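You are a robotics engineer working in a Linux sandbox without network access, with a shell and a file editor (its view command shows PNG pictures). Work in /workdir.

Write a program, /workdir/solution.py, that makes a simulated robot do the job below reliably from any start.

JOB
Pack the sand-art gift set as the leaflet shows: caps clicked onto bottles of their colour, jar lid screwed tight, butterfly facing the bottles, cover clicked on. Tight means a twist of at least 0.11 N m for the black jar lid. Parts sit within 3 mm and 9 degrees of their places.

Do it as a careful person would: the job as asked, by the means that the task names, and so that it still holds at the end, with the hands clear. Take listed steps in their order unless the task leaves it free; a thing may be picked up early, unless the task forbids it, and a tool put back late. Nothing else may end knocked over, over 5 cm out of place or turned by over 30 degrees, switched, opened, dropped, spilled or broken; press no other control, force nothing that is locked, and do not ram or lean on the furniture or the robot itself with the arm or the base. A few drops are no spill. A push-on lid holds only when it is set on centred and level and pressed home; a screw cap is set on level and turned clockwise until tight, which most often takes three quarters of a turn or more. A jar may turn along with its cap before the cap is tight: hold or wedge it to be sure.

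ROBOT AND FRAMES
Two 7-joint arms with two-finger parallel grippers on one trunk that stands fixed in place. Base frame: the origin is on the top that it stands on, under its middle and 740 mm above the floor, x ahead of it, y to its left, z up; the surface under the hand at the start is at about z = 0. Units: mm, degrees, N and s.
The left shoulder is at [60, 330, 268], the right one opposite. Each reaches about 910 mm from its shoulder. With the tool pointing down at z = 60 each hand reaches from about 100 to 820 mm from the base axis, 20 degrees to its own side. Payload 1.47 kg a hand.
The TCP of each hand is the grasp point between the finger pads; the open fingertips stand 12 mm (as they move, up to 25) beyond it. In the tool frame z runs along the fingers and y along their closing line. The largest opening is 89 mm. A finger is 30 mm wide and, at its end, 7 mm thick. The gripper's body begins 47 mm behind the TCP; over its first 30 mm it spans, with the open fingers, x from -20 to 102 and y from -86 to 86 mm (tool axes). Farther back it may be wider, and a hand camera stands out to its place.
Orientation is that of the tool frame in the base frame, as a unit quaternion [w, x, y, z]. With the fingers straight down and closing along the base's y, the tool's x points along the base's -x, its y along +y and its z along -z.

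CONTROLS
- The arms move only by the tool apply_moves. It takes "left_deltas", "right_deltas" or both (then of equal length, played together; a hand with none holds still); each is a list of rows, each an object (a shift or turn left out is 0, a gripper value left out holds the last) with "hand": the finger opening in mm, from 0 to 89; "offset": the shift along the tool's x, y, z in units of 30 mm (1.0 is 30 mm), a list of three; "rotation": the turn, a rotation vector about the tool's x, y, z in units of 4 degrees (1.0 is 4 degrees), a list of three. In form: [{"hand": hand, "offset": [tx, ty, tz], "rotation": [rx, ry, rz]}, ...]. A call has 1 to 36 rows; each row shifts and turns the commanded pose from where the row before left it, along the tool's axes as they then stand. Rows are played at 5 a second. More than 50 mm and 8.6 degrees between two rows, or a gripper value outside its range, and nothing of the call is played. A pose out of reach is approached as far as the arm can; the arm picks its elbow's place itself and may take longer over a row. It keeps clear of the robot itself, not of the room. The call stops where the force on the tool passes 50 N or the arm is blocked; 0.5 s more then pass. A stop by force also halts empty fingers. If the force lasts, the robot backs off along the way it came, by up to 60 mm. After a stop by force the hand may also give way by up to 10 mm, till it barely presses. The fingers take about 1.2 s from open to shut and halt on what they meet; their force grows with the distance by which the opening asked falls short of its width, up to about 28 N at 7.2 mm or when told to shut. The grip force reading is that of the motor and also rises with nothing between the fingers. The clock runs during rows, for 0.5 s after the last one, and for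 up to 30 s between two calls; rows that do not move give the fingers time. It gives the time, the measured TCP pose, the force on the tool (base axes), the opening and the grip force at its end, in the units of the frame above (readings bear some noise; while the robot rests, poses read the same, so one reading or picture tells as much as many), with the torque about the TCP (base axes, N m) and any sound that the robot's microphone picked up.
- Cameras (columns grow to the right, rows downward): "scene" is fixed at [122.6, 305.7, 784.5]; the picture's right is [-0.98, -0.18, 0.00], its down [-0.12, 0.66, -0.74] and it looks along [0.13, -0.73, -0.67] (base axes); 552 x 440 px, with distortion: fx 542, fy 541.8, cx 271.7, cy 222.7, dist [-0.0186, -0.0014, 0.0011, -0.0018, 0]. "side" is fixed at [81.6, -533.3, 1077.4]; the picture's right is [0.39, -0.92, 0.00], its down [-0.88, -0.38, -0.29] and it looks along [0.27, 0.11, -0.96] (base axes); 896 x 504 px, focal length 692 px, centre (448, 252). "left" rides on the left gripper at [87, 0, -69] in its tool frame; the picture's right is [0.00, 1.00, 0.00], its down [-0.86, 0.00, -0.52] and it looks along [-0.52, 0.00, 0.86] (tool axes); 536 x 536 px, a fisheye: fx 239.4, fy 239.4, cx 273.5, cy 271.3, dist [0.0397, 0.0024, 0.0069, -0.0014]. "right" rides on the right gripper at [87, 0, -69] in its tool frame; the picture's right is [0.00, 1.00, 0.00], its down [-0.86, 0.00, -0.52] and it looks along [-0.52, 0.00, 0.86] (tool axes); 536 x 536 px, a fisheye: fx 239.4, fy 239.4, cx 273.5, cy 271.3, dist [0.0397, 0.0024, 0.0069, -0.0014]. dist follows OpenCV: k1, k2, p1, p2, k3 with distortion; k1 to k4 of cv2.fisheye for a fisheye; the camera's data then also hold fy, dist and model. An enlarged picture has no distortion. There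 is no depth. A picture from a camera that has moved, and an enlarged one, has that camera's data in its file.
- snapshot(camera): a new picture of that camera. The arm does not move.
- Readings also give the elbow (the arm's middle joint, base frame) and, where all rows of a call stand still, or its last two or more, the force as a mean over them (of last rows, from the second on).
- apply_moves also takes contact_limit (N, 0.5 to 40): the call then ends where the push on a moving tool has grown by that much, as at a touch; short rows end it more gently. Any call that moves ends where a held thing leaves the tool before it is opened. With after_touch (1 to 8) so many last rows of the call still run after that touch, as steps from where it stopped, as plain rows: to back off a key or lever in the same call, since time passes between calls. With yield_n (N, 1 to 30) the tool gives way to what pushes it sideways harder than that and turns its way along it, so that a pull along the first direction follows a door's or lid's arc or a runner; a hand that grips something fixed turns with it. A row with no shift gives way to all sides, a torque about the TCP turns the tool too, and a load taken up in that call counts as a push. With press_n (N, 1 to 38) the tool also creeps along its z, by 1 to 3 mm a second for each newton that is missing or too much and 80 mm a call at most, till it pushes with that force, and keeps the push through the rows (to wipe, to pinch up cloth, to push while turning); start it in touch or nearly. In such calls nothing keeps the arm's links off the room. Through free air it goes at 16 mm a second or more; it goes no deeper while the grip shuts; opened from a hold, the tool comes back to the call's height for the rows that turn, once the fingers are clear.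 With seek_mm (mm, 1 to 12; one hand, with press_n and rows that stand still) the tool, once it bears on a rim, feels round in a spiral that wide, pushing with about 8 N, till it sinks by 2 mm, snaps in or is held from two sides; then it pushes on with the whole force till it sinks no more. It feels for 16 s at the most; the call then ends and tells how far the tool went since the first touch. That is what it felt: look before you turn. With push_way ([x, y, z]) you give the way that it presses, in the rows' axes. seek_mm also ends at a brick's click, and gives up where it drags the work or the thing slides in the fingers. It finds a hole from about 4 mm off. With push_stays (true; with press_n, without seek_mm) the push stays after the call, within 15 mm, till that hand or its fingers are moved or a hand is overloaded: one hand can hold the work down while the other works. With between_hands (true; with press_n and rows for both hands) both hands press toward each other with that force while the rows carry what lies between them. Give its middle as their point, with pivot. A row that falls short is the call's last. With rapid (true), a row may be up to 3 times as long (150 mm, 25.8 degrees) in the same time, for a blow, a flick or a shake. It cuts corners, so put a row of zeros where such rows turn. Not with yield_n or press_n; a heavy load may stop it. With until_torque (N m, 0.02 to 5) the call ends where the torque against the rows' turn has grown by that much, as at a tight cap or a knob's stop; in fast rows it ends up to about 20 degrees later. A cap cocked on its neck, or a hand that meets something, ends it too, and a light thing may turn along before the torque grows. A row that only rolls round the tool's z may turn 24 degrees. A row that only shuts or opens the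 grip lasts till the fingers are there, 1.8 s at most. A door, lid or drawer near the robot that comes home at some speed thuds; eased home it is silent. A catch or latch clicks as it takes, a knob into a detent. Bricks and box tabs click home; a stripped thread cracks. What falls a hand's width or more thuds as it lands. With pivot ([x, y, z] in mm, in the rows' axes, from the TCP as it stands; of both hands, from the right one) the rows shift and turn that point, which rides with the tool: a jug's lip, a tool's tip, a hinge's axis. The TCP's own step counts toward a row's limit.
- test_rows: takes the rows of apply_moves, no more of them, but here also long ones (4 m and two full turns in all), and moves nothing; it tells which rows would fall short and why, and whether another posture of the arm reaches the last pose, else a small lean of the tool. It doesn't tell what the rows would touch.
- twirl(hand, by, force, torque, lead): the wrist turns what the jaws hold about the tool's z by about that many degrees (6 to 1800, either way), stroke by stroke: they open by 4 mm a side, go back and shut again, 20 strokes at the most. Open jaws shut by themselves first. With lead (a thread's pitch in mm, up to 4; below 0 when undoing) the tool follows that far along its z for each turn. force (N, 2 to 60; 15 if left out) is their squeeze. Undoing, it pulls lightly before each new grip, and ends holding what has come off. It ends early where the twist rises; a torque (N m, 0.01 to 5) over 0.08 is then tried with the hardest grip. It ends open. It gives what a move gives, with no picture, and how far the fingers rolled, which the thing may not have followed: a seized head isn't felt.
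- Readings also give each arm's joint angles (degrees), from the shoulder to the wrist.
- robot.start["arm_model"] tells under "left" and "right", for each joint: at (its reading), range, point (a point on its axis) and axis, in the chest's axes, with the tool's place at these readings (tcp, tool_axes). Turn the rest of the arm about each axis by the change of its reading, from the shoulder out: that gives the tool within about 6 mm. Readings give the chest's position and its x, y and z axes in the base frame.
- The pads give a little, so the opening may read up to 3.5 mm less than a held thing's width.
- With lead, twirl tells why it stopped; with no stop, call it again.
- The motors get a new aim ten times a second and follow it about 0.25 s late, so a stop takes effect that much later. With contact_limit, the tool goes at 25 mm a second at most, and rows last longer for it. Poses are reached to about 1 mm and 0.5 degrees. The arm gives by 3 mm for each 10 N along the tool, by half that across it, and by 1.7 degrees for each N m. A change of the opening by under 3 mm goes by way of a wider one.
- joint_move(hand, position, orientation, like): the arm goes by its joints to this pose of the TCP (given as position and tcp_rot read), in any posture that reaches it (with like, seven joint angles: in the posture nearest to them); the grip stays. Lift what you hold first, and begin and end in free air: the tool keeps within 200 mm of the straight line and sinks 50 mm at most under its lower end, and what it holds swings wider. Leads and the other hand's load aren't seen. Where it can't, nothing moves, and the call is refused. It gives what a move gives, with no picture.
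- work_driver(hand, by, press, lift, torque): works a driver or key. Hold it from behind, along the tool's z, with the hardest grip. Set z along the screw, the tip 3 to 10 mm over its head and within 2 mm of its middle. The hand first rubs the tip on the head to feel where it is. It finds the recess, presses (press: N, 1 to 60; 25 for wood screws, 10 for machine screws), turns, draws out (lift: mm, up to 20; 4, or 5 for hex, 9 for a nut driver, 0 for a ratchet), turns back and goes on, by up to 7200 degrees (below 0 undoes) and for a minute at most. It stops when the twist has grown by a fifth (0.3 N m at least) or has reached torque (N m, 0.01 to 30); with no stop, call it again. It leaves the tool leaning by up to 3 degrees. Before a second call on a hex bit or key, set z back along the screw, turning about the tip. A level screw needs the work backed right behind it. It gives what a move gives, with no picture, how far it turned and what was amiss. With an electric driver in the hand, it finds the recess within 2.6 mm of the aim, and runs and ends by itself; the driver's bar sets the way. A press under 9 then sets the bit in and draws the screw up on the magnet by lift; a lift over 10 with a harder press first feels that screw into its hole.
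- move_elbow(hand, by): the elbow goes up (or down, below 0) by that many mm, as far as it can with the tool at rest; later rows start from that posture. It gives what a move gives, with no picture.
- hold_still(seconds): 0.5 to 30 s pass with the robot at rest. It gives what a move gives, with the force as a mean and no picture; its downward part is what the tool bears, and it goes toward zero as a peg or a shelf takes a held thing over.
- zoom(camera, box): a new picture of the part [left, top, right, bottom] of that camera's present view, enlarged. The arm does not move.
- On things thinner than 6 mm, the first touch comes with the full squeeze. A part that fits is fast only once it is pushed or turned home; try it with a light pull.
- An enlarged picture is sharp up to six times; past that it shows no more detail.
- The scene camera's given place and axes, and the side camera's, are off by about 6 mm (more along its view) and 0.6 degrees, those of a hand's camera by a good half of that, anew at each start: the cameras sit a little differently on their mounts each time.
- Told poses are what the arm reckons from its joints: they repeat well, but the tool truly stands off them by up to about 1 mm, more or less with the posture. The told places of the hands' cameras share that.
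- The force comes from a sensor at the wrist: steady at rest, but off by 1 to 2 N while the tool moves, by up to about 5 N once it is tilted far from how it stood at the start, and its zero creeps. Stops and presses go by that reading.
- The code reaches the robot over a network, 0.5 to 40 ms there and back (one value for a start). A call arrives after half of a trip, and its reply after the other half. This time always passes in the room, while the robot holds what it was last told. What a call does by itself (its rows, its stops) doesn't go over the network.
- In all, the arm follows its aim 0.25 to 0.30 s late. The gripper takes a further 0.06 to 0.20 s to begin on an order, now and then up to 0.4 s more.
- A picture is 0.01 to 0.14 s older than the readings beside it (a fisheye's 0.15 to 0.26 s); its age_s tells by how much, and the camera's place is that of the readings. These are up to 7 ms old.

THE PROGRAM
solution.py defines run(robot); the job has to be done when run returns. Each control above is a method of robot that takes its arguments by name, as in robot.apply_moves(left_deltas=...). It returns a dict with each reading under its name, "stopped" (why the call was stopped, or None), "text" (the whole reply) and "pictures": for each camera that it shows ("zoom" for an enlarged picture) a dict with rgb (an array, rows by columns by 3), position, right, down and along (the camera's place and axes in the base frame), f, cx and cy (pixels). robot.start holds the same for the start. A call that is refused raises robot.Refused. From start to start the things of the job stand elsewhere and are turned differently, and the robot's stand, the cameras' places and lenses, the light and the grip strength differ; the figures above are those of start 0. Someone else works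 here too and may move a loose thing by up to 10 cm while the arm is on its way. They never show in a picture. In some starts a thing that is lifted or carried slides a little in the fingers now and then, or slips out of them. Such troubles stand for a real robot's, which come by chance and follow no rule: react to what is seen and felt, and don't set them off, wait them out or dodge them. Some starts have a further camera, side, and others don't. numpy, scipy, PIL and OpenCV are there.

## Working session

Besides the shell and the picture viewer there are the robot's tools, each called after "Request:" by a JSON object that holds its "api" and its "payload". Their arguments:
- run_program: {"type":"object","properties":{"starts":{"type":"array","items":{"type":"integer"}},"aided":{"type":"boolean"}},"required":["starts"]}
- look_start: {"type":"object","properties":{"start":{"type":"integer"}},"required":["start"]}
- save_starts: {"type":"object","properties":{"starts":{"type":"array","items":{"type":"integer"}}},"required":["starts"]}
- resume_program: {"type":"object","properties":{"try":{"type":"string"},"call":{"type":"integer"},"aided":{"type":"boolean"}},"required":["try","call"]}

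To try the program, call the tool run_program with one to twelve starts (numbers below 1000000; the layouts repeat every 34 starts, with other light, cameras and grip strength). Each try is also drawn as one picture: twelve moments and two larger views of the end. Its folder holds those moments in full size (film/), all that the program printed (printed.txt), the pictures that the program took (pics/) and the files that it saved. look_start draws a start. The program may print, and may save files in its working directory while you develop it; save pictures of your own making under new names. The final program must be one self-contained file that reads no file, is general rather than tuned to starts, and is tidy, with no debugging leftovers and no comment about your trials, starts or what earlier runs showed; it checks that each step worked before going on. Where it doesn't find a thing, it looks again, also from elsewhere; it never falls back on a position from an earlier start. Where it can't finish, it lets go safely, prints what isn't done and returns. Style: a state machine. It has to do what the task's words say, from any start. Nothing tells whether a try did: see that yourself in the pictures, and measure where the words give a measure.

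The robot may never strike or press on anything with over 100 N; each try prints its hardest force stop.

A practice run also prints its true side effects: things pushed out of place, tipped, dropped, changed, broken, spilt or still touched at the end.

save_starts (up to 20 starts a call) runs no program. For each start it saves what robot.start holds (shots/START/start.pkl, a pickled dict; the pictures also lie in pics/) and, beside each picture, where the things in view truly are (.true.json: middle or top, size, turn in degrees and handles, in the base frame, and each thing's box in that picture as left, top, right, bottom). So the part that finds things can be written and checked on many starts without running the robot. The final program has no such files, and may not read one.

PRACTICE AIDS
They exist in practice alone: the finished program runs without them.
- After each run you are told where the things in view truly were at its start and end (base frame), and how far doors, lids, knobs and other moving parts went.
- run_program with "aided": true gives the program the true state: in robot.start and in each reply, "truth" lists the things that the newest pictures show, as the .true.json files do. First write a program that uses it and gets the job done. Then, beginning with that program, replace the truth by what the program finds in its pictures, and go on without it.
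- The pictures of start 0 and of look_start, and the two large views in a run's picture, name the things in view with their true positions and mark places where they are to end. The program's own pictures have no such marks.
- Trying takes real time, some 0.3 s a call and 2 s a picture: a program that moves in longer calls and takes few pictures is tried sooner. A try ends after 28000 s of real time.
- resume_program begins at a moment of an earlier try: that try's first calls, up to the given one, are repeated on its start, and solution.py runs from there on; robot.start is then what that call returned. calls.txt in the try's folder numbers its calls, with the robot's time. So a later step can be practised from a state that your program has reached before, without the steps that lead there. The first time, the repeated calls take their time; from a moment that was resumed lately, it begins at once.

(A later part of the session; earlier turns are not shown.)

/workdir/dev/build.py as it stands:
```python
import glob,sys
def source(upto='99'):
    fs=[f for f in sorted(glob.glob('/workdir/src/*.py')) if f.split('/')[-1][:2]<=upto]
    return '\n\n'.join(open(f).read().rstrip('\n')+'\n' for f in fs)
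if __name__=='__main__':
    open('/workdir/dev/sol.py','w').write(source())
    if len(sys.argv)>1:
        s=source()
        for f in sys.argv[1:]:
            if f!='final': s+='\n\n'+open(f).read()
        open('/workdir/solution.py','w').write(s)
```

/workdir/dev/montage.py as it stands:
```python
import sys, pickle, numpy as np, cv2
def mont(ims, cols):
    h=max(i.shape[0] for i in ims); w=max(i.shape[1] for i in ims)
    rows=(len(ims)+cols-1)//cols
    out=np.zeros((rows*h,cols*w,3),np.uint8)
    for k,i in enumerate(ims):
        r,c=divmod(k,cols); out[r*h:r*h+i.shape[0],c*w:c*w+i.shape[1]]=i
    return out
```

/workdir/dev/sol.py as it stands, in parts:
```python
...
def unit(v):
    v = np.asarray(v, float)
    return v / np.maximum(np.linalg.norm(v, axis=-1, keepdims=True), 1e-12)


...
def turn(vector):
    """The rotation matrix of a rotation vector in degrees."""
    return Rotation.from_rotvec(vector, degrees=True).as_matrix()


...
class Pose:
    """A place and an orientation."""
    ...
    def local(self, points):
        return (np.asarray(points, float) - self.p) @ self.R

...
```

Request:
{"api": "run_program", "payload": {"starts": [28,4,13,10], "aided": true}}

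```text
start 28: the program ran to its end; ended at 133 s after 105 calls; force stops 0; side effects: none; picture: runs/012_start28/film.png
truly, at the start (base frame, mm): red sand bottle middle [313.0, -450.0, 39.0], turned -85.0 degrees; yellow sand bottle middle [163.0, -339.0, 14.0], turned 90.0 degrees; green sand bottle middle [426.0, -523.0, 39.0], turned 105.0 degrees; blue sand bottle middle [488.0, -509.0, 39.0], turned 132.0 degrees; pink sand bottle middle [541.0, -469.0, 27.0], turned 132.0 degrees; glitter jar middle [316.0, -396.0, 33.0], turned 77.0 degrees; orange funnel middle [293.0, -292.0, 34.0], turned -3.0 degrees; stick tube middle [306.0, 0.0, 46.0], turned 163.0 degrees; teal brush middle [271.0, -225.0, 47.0], turned -90.0 degrees; butterfly card pack middle [271.0, 45.0, 51.0], turned -90.0 degrees; red nozzle cap middle [467.0, -431.0, 25.0], turned -130.0 degrees; yellow nozzle cap middle [187.0, -58.0, 11.0], turned -92.0 degrees; green nozzle cap middle [387.0, -368.0, 25.0], turned -64.0 degrees; blue nozzle cap middle [168.0, -265.0, 9.0], turned 103.0 degrees; pink nozzle cap middle [162.0, -391.0, 13.0], turned -98.0 degrees; black jar lid middle [383.0, -446.0, 18.0], turned 64.0 degrees
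truly, at the end (base frame, mm): red sand bottle middle [313.0, -450.0, 39.0], turned -85.0 degrees; yellow sand bottle middle [163.0, -339.0, 14.0], turned 90.0 degrees; green sand bottle middle [426.0, -523.0, 39.0], turned 105.0 degrees; blue sand bottle middle [488.0, -509.0, 39.0], turned 132.0 degrees; pink sand bottle middle [541.0, -469.0, 27.0], turned 132.0 degrees; glitter jar middle [316.0, -396.0, 33.0], turned 77.0 degrees; orange funnel middle [293.0, -292.0, 34.0], turned -3.0 degrees; stick tube middle [306.0, 0.0, 46.0], turned 163.0 degrees; teal brush middle [271.0, -225.0, 47.0], turned -90.0 degrees; butterfly card pack middle [271.0, 45.0, 51.0], turned -90.0 degrees; red nozzle cap middle [467.0, -431.0, 25.0], turned -130.0 degrees; yellow nozzle cap middle [187.0, -58.0, 11.0], turned -92.0 degrees; green nozzle cap middle [387.0, -368.0, 25.0], turned -64.0 degrees; blue nozzle cap middle [168.0, -265.0, 9.0], turned 103.0 degrees; pink nozzle cap middle [162.0, -391.0, 13.0], turned -98.0 degrees; black jar lid middle [383.0, -446.0, 18.0], turned 64.0 degrees
0. -17.  24. 129.  -2.  68. 154.] 17
want [ 10. -19.  27. 134. -11.  66. 122.] got [ 10. -19.  28. 133. -11.  66. 122.] 22
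want [ 44.  -6.  19. 124. -21.  59. 114.] got [ 42.  -6.  20. 124. -21.  59. 114.] 20
want [ 51. -20.  13. 130.   5.  69.  62.] got [ 51. -20.  14. 130.   5.  69.  62.] 9
want [ 36. -41.   8. 144.   2.  86.  62.] got [ 36. -41.   8. 144.   2.  86.  62.] 13
want [ 13. -56.  -6. 152. -14.  93.  50.] got [ 11. -56.  -5. 152. -13.  93.  49.] 15
want [ 21. -10.  -1. 141.   2.  55.  18.] got [ 21. -10.  -1. 140.   2.  55.  18.] 17
want [ 12. -10.   6. 141.  -6.  47. -98.] got [ 12. -10.   6. 142.  -6.  47. -98.] 13
want [  9.  -9.  10. 142.   8.  43. 134.] got [  8.  -9.  11. 142.   8.  43. 134.] 23
want [-28. -28.  10. 166.  13.  64. 150.] got [-28. -28.  10. 166.  13.  64. 150.] 39
want [-16. -27.  22. 163.   8.  79.  22.] got [-14. -27.  21. 163.   7.  79.  23.] 30
want [  37.  -22.   21.  160.   14.   41. -114.] got [  39.  -22.   19.  160.   12.   41. -113.] 20
want [ 60. -22. -23. 163.  35.  50.  30.] got [ 58. -22. -20. 163.  36.  50.  29.] 58
want [ 15. -45.   5. 175.  13.  61. 150.] got [ 13. -45.   7. 175.  15.  61. 149.] 34
want [ 17. -23.  17. 160.   6.  77.  10.] got [ 18. -23.  16. 160.   6.  77.  10.] 32
want [ 37. -25.  21. 165.   1.  22. -26.] got [ 37. -25.  21. 165.   2.  22. -26.] 34
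want [ 69. -19. -27. 156.  28.  35.  18.] got [ 67. -19. -25. 155.  30.  36.  17.] 63
want [  20.  -31.  -15.  162.  -11.   50. -146.] got [  21.  -31.  -16.  162.  -11.   50. -146.] 21
want [ -3. -34. -21. 165.  22.  62.  46.] got [ -4. -34. -20. 165.  23.  63.  45.] 36
want [   2.  -27.  -25.  159.   -9.   46. -154.] got [   3.  -27.  -26.  158.  -10.   47. -153.] 25
want [ -8. -32. -20. 161.   9.  57.  50.] got [ -9. -32. -19. 161.  10.  57.  49.] 58
want [-20. -24.  -6. 163.  -5.  34. -62.] got [-19. -24.  -7. 163.  -6.  34. -62.] 29
want [ -0. -35. -30. 177.  26.   6. 126.] got [ -0. -34. -29. 177.  29.   6. 124.] 64
want [ 17. -37.  25. 163.   7.  51. 154.] got [ 17. -37.  25. 163.   7.  52. 154.] 26
want [  7. -13.  -1. 146.  20.  77.  38.] got [  7. -13.  -1. 146.  20.  76.  38.] 32
want [-32. -37.  -2. 166.   1.  52. -54.] got [-31. -37.  -4. 166.  -0.  52. -53.] 18
want [-19. -26.  22. 160. -32.  54. -82.] got [-17. -26.  20. 160. -32.  54. -82.] 47
want [ -14.  -53.   -7.  177.  -14.   64. -150.] got [ -13.  -54.   -8.  178.  -15.   64. -150.] 46
want [-11. -27.  -9. 163. -10.  78. -14.] got [-12. -27.  -8. 163. -10.  78. -14.] 58

start 4: the program ran to its end; ended at 119 s after 96 calls; force stops 0; side effects: none; picture: runs/012_start4/film.png
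truly, at the start (base frame, mm): red sand bottle middle [324.0, -500.0, 39.0], turned 83.0 degrees; yellow sand bottle middle [157.0, -468.0, 14.0], turned 83.0 degrees; green sand bottle middle [172.0, -304.0, 14.0], turned 96.0 degrees; blue sand bottle middle [295.0, -372.0, 39.0], turned 17.0 degrees; pink sand bottle middle [424.0, -346.0, 39.0], turned 1.0 degrees; glitter jar middle [537.0, -467.0, 21.0], turned -135.0 degrees; orange funnel middle [225.0, -141.0, 34.0], turned 2.0 degrees; stick tube middle [176.0, -236.0, 34.0], turned 120.0 degrees; teal brush middle [271.0, -225.0, 47.0], turned -90.0 degrees; butterfly card pack middle [271.0, 45.0, 51.0], turned -90.0 degrees; red nozzle cap middle [532.0, -526.0, 17.0], turned 78.0 degrees; yellow nozzle cap middle [407.0, -443.0, 25.0], turned 44.0 degrees; green nozzle cap middle [286.0, -293.0, 25.0], turned -170.0 degrees; blue nozzle cap middle [218.0, -374.0, 25.0], turned -113.0 degrees; pink nozzle cap middle [358.0, -409.0, 25.0], turned 151.0 degrees; black jar lid middle [273.0, -435.0, 18.0], turned -109.0 degrees
truly, at the end (base frame, mm): red sand bottle middle [324.0, -500.0, 39.0], turned 83.0 degrees; yellow sand bottle middle [157.0, -468.0, 14.0], turned 83.0 degrees; green sand bottle middle [172.0, -304.0, 14.0], turned 96.0 degrees; blue sand bottle middle [295.0, -372.0, 39.0], turned 17.0 degrees; pink sand bottle middle [424.0, -346.0, 39.0], turned 1.0 degrees; glitter jar middle [537.0, -467.0, 21.0], turned -135.0 degrees; orange funnel middle [225.0, -141.0, 34.0], turned 2.0 degrees; stick tube middle [176.0, -236.0, 34.0], turned 120.0 degrees; teal brush middle [271.0, -225.0, 47.0], turned -90.0 degrees; butterfly card pack middle [271.0, 45.0, 51.0], turned -90.0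 degrees; red nozzle cap middle [532.0, -526.0, 17.0], turned 78.0 degrees; yellow nozzle cap middle [407.0, -443.0, 25.0], turned 44.0 degrees; green nozzle cap middle [286.0, -293.0, 25.0], turned -170.0 degrees; blue nozzle cap middle [218.0, -374.0, 25.0], turned -113.0 degrees; pink nozzle cap middle [358.0, -409.0, 25.0], turned 151.0 degrees; black jar lid middle [273.0, -435.0, 18.0], turned -109.0 degrees
want [-21. -22.  21. 134.  -7.  64. 142.] got [-21. -21.  21. 134.  -7.  64. 142.] 19
want [ 10. -19.  27. 134. -11.  66. 122.] got [ 10. -19.  28. 134. -11.  65. 122.] 20
want [ 44.  -6.  19. 124. -21.  59. 114.] got [ 42.  -6.  20. 124. -21.  59. 114.] 20
want [ 51. -20.  13. 130.   5.  69.  62.] got [ 51. -20.  14. 131.   6.  69.  62.] 9
want [ 36. -41.   8. 144.   2.  86.  62.] got [ 36. -41.   8. 144.   2.  86.  62.] 13
want [ 13. -56.  -6. 152. -14.  93.  50.] got [ 11. -56.  -5. 152. -13.  93.  49.] 15
want [ 21. -10.  -1. 141.   2.  55.  18.] got [ 20. -10.  -1. 141.   2.  55.  18.] 17
want [ 12. -10.   6. 141.  -6.  47. -98.] got [ 12. -10.   6. 141.  -6.  47. -98.] 13
want [  9.  -9.  10. 142.   8.  43. 134.] got [  9.  -9.  11. 142.   8.  43. 134.] 23
want [-28. -39.  26. 175.  -7.  54. 158.] got [-29. -39.  27. 175.  -7.  54. 158.] 41
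want [-40. -17.  16. 157.  -9.  74.  26.] got [-37. -17.  13. 157. -10.  74.  27.] 74
want [-27. -39.  17. 171.  23.  66. 150.] got [-27. -40.  18. 171.  24.  66. 150.] 30
want [  6. -24.  21. 161.   5.  78.  26.] got [  8. -23.  20. 161.   5.  78.  27.] 33
want [ 13.   6. -30. 136. -19.  33.  18.] got [  7.   6. -24. 136. -19.  34.  18.] 57
want [ 17.   7. -30. 135. -40.  37.   2.] got [ 16.   7. -29. 135. -40.  37.   2.] 65
want [ 12. -39.  13. 167.  19.  65. 150.] got [ 13. -39.  12. 167.  18.  64. 151.] 34
want [ 23. -19.  24. 153.   6.  81.  26.] got [ 25. -19.  23. 153.   5.  81.  27.] 32
want [ 46. -38.  20. 166.   6.  56.  58.] got [ 47. -38.  20. 166.   6.  56.  59.] 14
want [ 61. -14.  12. 149. -20.  72. -14.] got [ 60. -14.  13. 149. -20.  72. -14.] 42
want [  4.  -3. -25. 154. -13.   7. -30.] got [  7.  -3. -28. 154. -13.   7. -30.] 32
want [  3.   4. -12. 162.   6. -26. 118.] got [ -1.   4.  -8. 162.   6. -26. 117.] 49
want [ -9. -32. -10. 166. -10.  45. 150.] got [-11. -32.  -8. 166.  -9.  45. 149.] 19
want [-28.  -3.  19. 141. -10.  76.  22.] got [-22.  -3.  13. 141. -10.  76.  22.] 49
want [  -3.  -31.   18.  159.   12.   60. -114.] got [  -0.  -31.   16.  159.   10.   60. -113.] 20
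want [  42.  -36.   32.  169.  -27.   54. -122.] got [  41.  -36.   33.  169.  -27.   54. -122.] 55
want [ -6. -22.   0. 159.  -5.  40. 118.] got [ -7. -22.   2. 159.  -4.  40. 117.] 28
want [-18.  10.   5. 123.  -1.  81.  10.] got [-18.  10.   6. 123.  -2.  81.  10.] 34

start 13: the program ran to its end; ended at 111 s after 87 calls; force stops 0; side effects: none; picture: runs/012_start13/film.png
truly, at the start (base frame, mm): red sand bottle middle [223.0, -314.0, 39.0], turned -26.0 degrees; yellow sand bottle middle [234.0, -450.0, 39.0], turned -131.0 degrees; green sand bottle middle [365.0, -504.0, 39.0], turned 167.0 degrees; blue sand bottle middle [446.0, -475.0, 39.0], turned -5.0 degrees; pink sand bottle middle [315.0, -573.0, 39.0], turned 85.0 degrees; glitter jar middle [569.0, -588.0, 19.0], turned -89.0 degrees; orange funnel middle [298.0, -401.0, 34.0], turned 139.0 degrees; stick tube middle [210.0, -119.0, 46.0], turned -116.0 degrees; teal brush middle [271.0, -325.0, 47.0], turned -90.0 degrees; butterfly card pack middle [271.0, -55.0, 51.0], turned -90.0 degrees; red nozzle cap middle [489.0, -491.0, 25.0], turned 179.0 degrees; yellow nozzle cap middle [294.0, -217.0, 25.0], turned -101.0 degrees; green nozzle cap middle [209.0, -535.0, 25.0], turned 135.0 degrees; blue nozzle cap middle [181.0, -399.0, 13.0], turned -148.0 degrees; pink nozzle cap middle [175.0, -578.0, 13.0], turned 92.0 degrees; black jar lid middle [264.0, -550.0, 18.0], turned 82.0 degrees
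truly, at the end (base frame, mm): red sand bottle middle [223.0, -314.0, 39.0], turned -26.0 degrees; yellow sand bottle middle [234.0, -450.0, 39.0], turned -131.0 degrees; green sand bottle middle [365.0, -504.0, 39.0], turned 167.0 degrees; blue sand bottle middle [446.0, -475.0, 39.0], turned -5.0 degrees; pink sand bottle middle [315.0, -573.0, 39.0], turned 85.0 degrees; glitter jar middle [569.0, -588.0, 19.0], turned -89.0 degrees; orange funnel middle [298.0, -401.0, 34.0], turned 139.0 degrees; stick tube middle [210.0, -119.0, 46.0], turned -116.0 degrees; teal brush middle [271.0, -325.0, 47.0], turned -90.0 degrees; butterfly card pack middle [271.0, -55.0, 51.0], turned -90.0 degrees; red nozzle cap middle [489.0, -491.0, 25.0], turned 179.0 degrees; yellow nozzle cap middle [294.0, -217.0, 25.0], turned -101.0 degrees; green nozzle cap middle [209.0, -535.0, 25.0], turned 135.0 degrees; blue nozzle cap middle [181.0, -399.0, 13.0], turned -148.0 degrees; pink nozzle cap middle [175.0, -578.0, 13.0], turned 92.0 degrees; black jar lid middle [264.0, -550.0, 18.0], turned 82.0 degrees
want [-43. -14.  23. 126.  -4.  65. 142.] got [-42. -13.  22. 126.  -4.  65. 142.] 11
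want [-14. -11.  27. 123.  -4.  74. 154.] got [-14. -11.  27. 124.  -4.  74. 154.] 18
want [ 27. -16.  25. 132. -12.  61. 118.] got [ 26. -16.  26. 132. -12.  61. 118.] 20
want [ 33. -31.  24. 137.  10.  78.  70.] got [ 32. -31.  24. 137.  10.  78.  70.] 11
want [ 18. -55.   7. 151.  -1.  92.  42.] got [ 17. -56.   8. 152.  -0.  92.  42.] 15
want [ -5. -56. -20. 150. -23.  88.   6.] got [ -6. -56. -19. 150. -22.  88.   5.] 14
want [ 14. -14. -10. 144.  -2.  55.   6.] got [ 13. -15.  -9. 145.  -2.  55.   6.] 16
want [  12.  -13.   -9.  145.  -10.   46. -110.] got [  14.  -13.  -11.  145.  -10.   46. -109.] 13
want [ 12. -13.  -7. 146.   4.  45. 122.] got [ 11. -13.  -6. 146.   4.  45. 122.] 23
want [ -4.  10. -24. 140.  -7.   9. -22.] got [ -6.  10. -22. 140.  -9.   9. -20.] 28
want [ -8.  14. -13. 145.   7. -18. 126.] got [ -8.  14. -12. 145.  10. -18. 123.] 47
want [ 33. -42.  11. 166.  13.  58. -66.] got [ 34. -42.  10. 166.  12.  58. -65.] 32
want [  54.  -47.   17.  173.   -6.   42. -150.] got [  56.  -47.   15.  173.   -8.   42. -149.] 58
want [ -4. -39. -25. 165. -17.  55. -74.] got [ -5. -39. -25. 165. -16.  55. -74.] 21
want [  -0.  -45.   22.  176.  -28.   47. -110.] got [   2.  -45.   20.  176.  -30.   48. -109.] 55
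want [-32. -27.  -8. 163.  -6.  42.  86.] got [-33. -26.  -7. 163.  -6.  42.  86.] 22
want [-34.   2.   8. 136. -20.  74.  10.] got [-31.   2.   4. 136. -20.  74.  10.] 32
want [  5. -29.  17. 158.   0.  65.  98.] got [  5. -29.  18. 158.   1.  64.  98.] 25
want [ 20. -32.  17. 163. -24.  67. -78.] got [ 21. -32.  16. 163. -25.  67. -78.] 34
want [ -2. -11. -21. 145.  -7.  47. 122.] got [ -4. -11. -20. 145.  -6.  46. 122.] 23
want [-14.  15. -13. 113.  -2.  85.  -6.] got [-14.  15. -12. 114.  -2.  85.  -6.] 34
want [-58. -26.  15. 167. -16.  37. 150.] got [-58. -26.  16. 167. -16.  37. 150.] 37
want [-68. -34. -29. 170.  26.  47.  46.] got [-68. -34. -29. 170.  26.  47.  46.] 54

start 10: the program ran to its end; ended at 100 s after 89 calls; force stops 0; side effects: none; picture: runs/012_start10/film.png
truly, at the start (base frame, mm): red sand bottle middle [557.0, -513.0, 14.0], turned 91.0 degrees; yellow sand bottle middle [555.0, -444.0, 27.0], turned 70.0 degrees; green sand bottle middle [421.0, -408.0, 39.0], turned -95.0 degrees; blue sand bottle middle [360.0, -422.0, 39.0], turned 142.0 degrees; pink sand bottle middle [270.0, -440.0, 39.0], turned -63.0 degrees; glitter jar middle [447.0, -517.0, 33.0], turned 25.0 degrees; orange funnel middle [184.0, -173.0, 14.0], turned 55.0 degrees; stick tube middle [176.0, -3.0, 34.0], turned -60.0 degrees; teal brush middle [271.0, -225.0, 47.0], turned -90.0 degrees; butterfly card pack middle [271.0, 45.0, 51.0], turned -90.0 degrees; red nozzle cap middle [227.0, -494.0, 25.0], turned -177.0 degrees; yellow nozzle cap middle [279.0, -302.0, 25.0], turned 140.0 degrees; green nozzle cap middle [190.0, -431.0, 13.0], turned 24.0 degrees; blue nozzle cap middle [184.0, -240.0, 13.0], turned 166.0 degrees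; pink nozzle cap middle [182.0, -287.0, 13.0], turned 48.0 degrees; black jar lid middle [432.0, -353.0, 18.0], turned -87.0 degrees
truly, at the end (base frame, mm): red sand bottle middle [557.0, -513.0, 14.0], turned 91.0 degrees; yellow sand bottle middle [645.0, -470.0, 27.0], turned 71.0 degrees; green sand bottle middle [421.0, -408.0, 39.0], turned -95.0 degrees; blue sand bottle middle [360.0, -422.0, 39.0], turned 142.0 degrees; pink sand bottle middle [270.0, -440.0, 39.0], turned -63.0 degrees; glitter jar middle [447.0, -517.0, 33.0], turned 25.0 degrees; orange funnel middle [184.0, -173.0, 14.0], turned 55.0 degrees; stick tube middle [176.0, -3.0, 34.0], turned -60.0 degrees; teal brush middle [271.0, -225.0, 47.0], turned -90.0 degrees; butterfly card pack middle [271.0, 45.0, 51.0], turned -90.0 degrees; red nozzle cap middle [227.0, -494.0, 25.0], turned -177.0 degrees; yellow nozzle cap middle [279.0, -302.0, 25.0], turned 140.0 degrees; green nozzle cap middle [190.0, -431.0, 13.0], turned 24.0 degrees; blue nozzle cap middle [184.0, -240.0, 13.0], turned 166.0 degrees; pink nozzle cap middle [182.0, -287.0, 13.0], turned 48.0 degrees; black jar lid middle [432.0, -353.0, 18.0], turned -87.0 degrees
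want [-31. -18.  24. 129.  -2.  67. 154.] got [-31. -17.  25. 129.  -2.  68. 154.] 18
want [ 10. -19.  27. 134. -11.  66. 122.] got [ 10. -19.  28. 133. -11.  66. 122.] 23
want [ 44.  -6.  19. 124. -21.  59. 114.] got [ 41.  -6.  21. 124. -20.  59. 114.] 20
want [ 51. -20.  13. 130.   5.  69.  62.] got [ 50. -20.  14. 130.   6.  69.  62.] 9
want [ 36. -41.   8. 144.   2.  86.  62.] got [ 36. -41.   8. 144.   2.  86.  62.] 13
want [ 13. -56.  -6. 152. -14.  93.  50.] got [ 11. -56.  -5. 152. -13.  93.  49.] 15
want [ 21. -10.  -1. 141.   2.  55.  18.] got [ 20. -10.  -1. 140.   2.  55.  18.] 17
want [ 12. -10.   6. 141.  -6.  47. -98.] got [ 16.  -9.   2. 141.  -7.  48. -97.] 13
want [  9.  -9.  10. 142.   8.  43. 134.] got [  7.  -9.  12. 142.   8.  43. 134.] 23
want [ -6.  14.  -7. 122. -15.  45.  38.] got [ -5.  14.  -8. 122. -15.  45.  37.] 46
want [ -6.  21.  -2. 111. -26.  60.  10.] got [ -4.  21.  -4. 112. -25.  60.  10.] 49
want [ 27. -26.  23. 161.  19.  55. 134.] got [ 26. -26.  24. 161.  20.  55. 134.] 30
want [ 57.  -9.   2. 147.  -4.  75.   2.] got [ 52.  -9.   7. 147.  -3.  75.   1.] 34
want [ 58. -29.  14. 163.  17.  41.  18.] got [ 58. -29.  14. 163.  17.  41.  18.] 14
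want [ 54.  18.  19. 112.  -9.  86. -26.] got [ 54.  18.  19. 112.  -9.  86. -26.] 51
want [-23. -12.   4. 153. -22.  34.  18.] got [-20. -12.   1. 153. -23.  34.  19.] 47
want [  6.  13. -15. 121. -32.  64. -74.] got [  4.  13. -13. 121. -33.  64. -74.] 54
want [  5. -14. -14. 152.  -4.  41. -46.] got [  3. -14. -12. 152.  -3.  41. -47.] 13
want [ -32.  -27.   30.  174.  -30.   -3. -130.] got [ -32.  -27.   31.  174.  -30.   -3. -130.] 48
want [ -10.  -36.   22.  161.   18.   63. -102.] got [ -10.  -37.   22.  161.   18.   63. -102.] 20
want [ 35. -34.  27. 164. -23.  59. -94.] got [ 36. -34.  26. 164. -24.  59. -94.] 47
want [ -6. -13. -14. 148.  -2.  42. -98.] got [ -5. -13. -15. 148.  -2.  42. -98.] 19
want [  6. -34. -28. 171.  32.  15.  86.] got [  5. -33. -27. 171.  35.  16.  84.] 47
want [ -3. -42.  -3. 175. -28.  59.  90.] got [ -4. -42.  -1. 175. -27.  59.  89.] 38
want [-29. -24.  15. 160. -27.  63. -62.] got [-29. -24.  15. 161. -27.  62. -62.] 63
```

```bash
ls /workdir/runs
```

```text
003_start23
004_start23
005_start23
006_start17
007_start23
008_start23
009_start23
010_start23
011_start23
012_start10
012_start13
012_start28
012_start4
```

```bash
cd /workdir && cat > dev/show.py <<'E'
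import sys,pickle,numpy as np,cv2
sys.path.insert(0,'/workdir/dev')
from montage import mont
run=sys.argv[1]; a,b=int(sys.argv[2]),int(sys.argv[3]); cols=int(sys.argv[4]) if len(sys.argv)>4 else 3; sc=float(sys.argv[5]) if len(sys.argv)>5 else 1
D=pickle.load(open(f'/workdir/runs/{run}/saved.pkl','rb'))
ims=[]
for i,s in list(enumerate(D['shots']))[a:b]:
    im=s['pic']['rgb'][:,:,::-1].copy(); im=cv2.resize(im,None,fx=sc,fy=sc,interpolation=cv2.INTER_AREA); cv2.putText(im,f"{i} {s['tag']}",(5,15),0,.5,(0,0,255),1); ims.append(im)
cv2.imwrite('/workdir/view/a.png',mont(ims,cols))
E
python3 dev/show.py 012_start28 0 12 4 0.85
```

```text
(no output)
```

View /workdir/view/a.png

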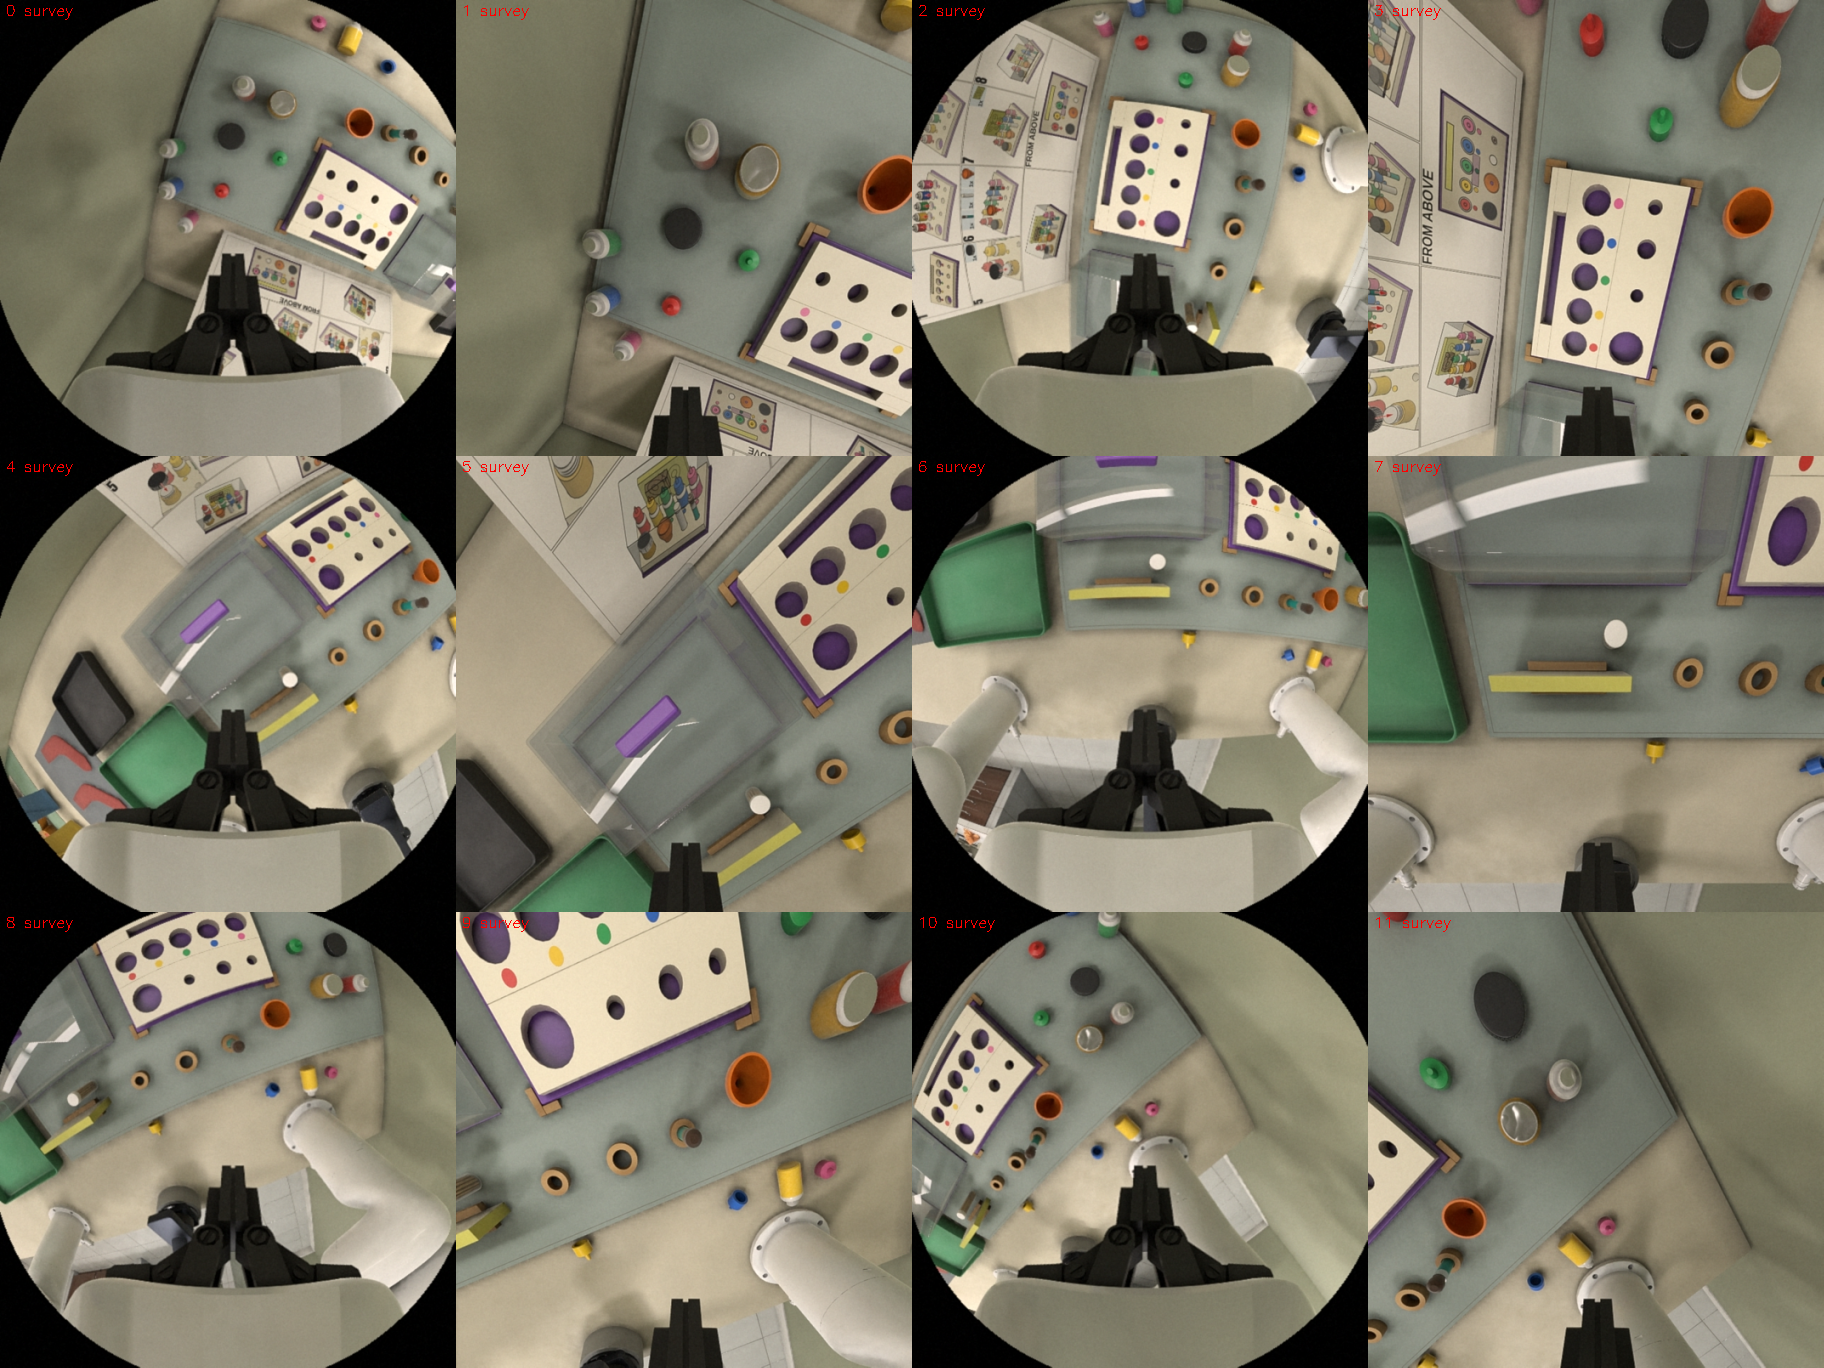

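```bash
cd /workdir && python3 dev/show.py 012_start28 12 15 3 1 && cp view/a.png view/b.png && python3 dev/show.py 012_start28 15 35 5 0.65
```

```text
(no output)
```

View /workdir/view/b.png

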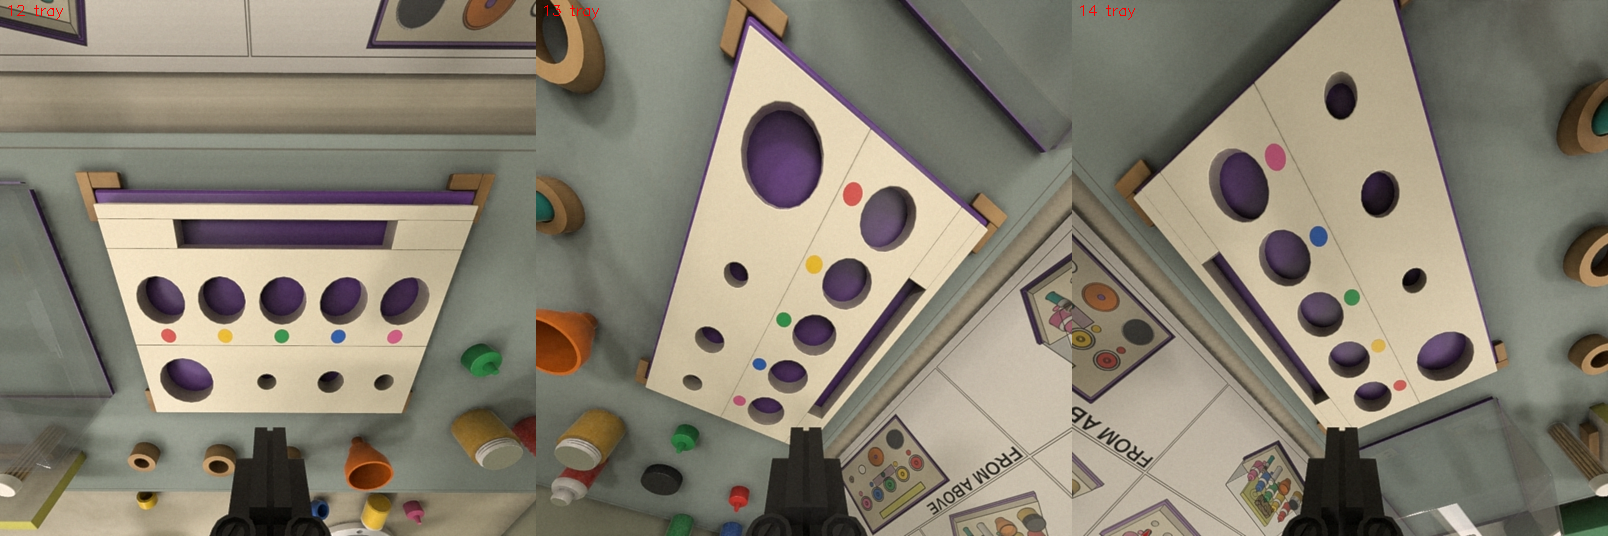

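View /workdir/view/a.png

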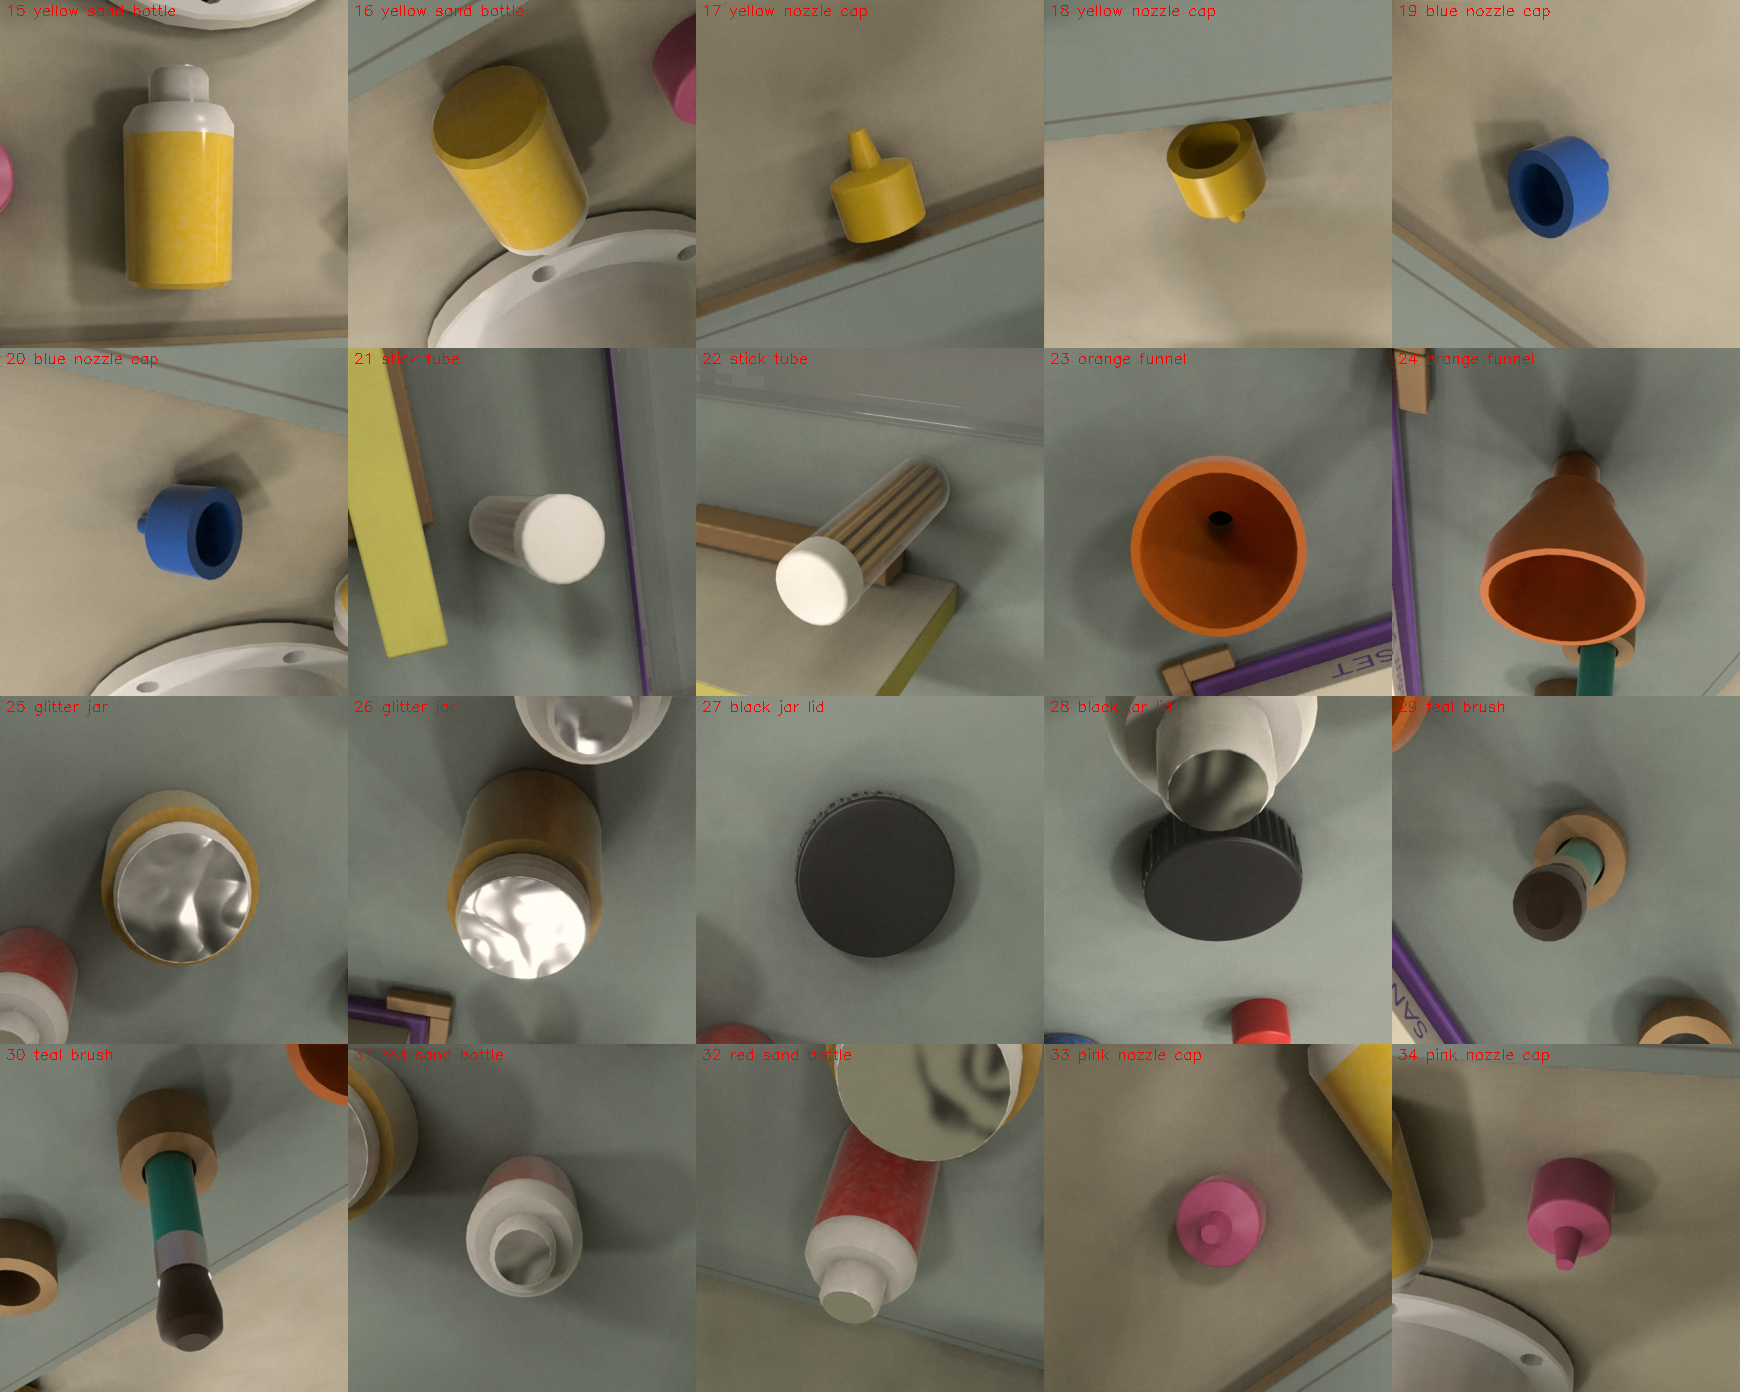

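```bash
cd /workdir && cat > src/40_views.py <<'E'
# ---------------------------------------------------------------- pictures


class View:
    """A picture from a hand's camera, with the camera's place corrected for its mounting error."""

    def __init__(self, picture, mount_error=np.zeros(6)):
        self.rgb = picture["rgb"].astype(np.float32)
        axes = np.column_stack([picture["right"], picture["down"], picture["along"]])
        self.told = Pose(picture["position"], Rotation.from_matrix(axes).as_matrix())
        self.focal = np.array([picture["f"], picture.get("fy", picture["f"])])
        self.centre = np.array([picture["cx"], picture["cy"]])
        self.bend = picture["dist"] if picture.get("model") == "fisheye" else None
        self.correct(mount_error)

    def correct(self, mount_error):
        self.pose = self.told @ Pose(mount_error[:3], turn(mount_error[3:]))

    def stretch(self, angle):
        return 1 + sum(k * angle ** (2 * i + 2) for i, k in enumerate(self.bend))

    def project(self, points):
        q = self.pose.local(points)
        if self.bend is None:
            return q[..., :2] / np.maximum(q[..., 2:], 1e-3) * self.focal + self.centre
        off_axis = np.maximum(np.hypot(q[..., :1], q[..., 1:2]), 1e-9)
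        angle = np.arctan2(off_axis, q[..., 2:])
        return q[..., :2] / off_axis * angle * self.stretch(angle) * self.focal + self.centre

    def rays(self, pixels):
        flat = (np.asarray(pixels, float) - self.centre) / self.focal
        if self.bend is None:
            return unit(np.concatenate([flat, np.ones_like(flat[..., :1])], -1)) @ self.pose.R.T
        angle = bent = np.linalg.norm(flat, axis=-1, keepdims=True)
        for _ in range(6):
            angle = bent / self.stretch(angle)
        return np.concatenate([unit(flat) * np.sin(angle), np.cos(angle)], -1) @ self.pose.R.T

    def on_level(self, pixels, z):
        rays = self.rays(pixels)
        return self.pose.p + rays * (z - self.pose.p[2]) / rays[..., 2:]

    def colours(self, pixels, image=None):
        """The picture's values at these pixels; zero outside it."""
        image = self.rgb if image is None else image
        flat = np.reshape(pixels, (-1, 2)).astype(np.float32)
        rows = np.vstack([flat, np.zeros((-len(flat) % 256, 2), np.float32)]).reshape(-1, 256, 2)
        values = cv2.remap(image, rows, None, cv2.INTER_LINEAR).reshape((-1,) + image.shape[2:])
        return values[:len(flat)].reshape(np.shape(pixels)[:-1] + image.shape[2:])
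E
python3 dev/build.py; cat > dev/m1.py <<'E'
import sys,pickle; sys.path.insert(0,'/workdir/dev')
from sol import *
from montage import mont
D=pickle.load(open('/workdir/runs/012_start28/saved.pkl','rb'))
ims=[]
for s in D['shots'][12:15]:
    v=View(s['pic']); T=D['tray']
    xs=np.arange(90,-90,-1/3); ys=np.arange(125,-125,-1/3)
    Yg,Xg=np.meshgrid(ys,xs); P=np.stack([Xg+T[0],Yg+T[1],Xg*0+34],-1)
    im=v.colours(v.project(P))[:,:,::-1].astype(np.uint8).copy()
    for x in range(-80,81,20):
        for y in range(-120,121,20): cv2.drawMarker(im,(int((125-y)*3),int((90-x)*3)),(0,0,255),0,5,1)
    ims.append(im)
cv2.imwrite('/workdir/view/a.png',mont(ims,2))
E
python3 dev/m1.py
```

```text
(no output)
```

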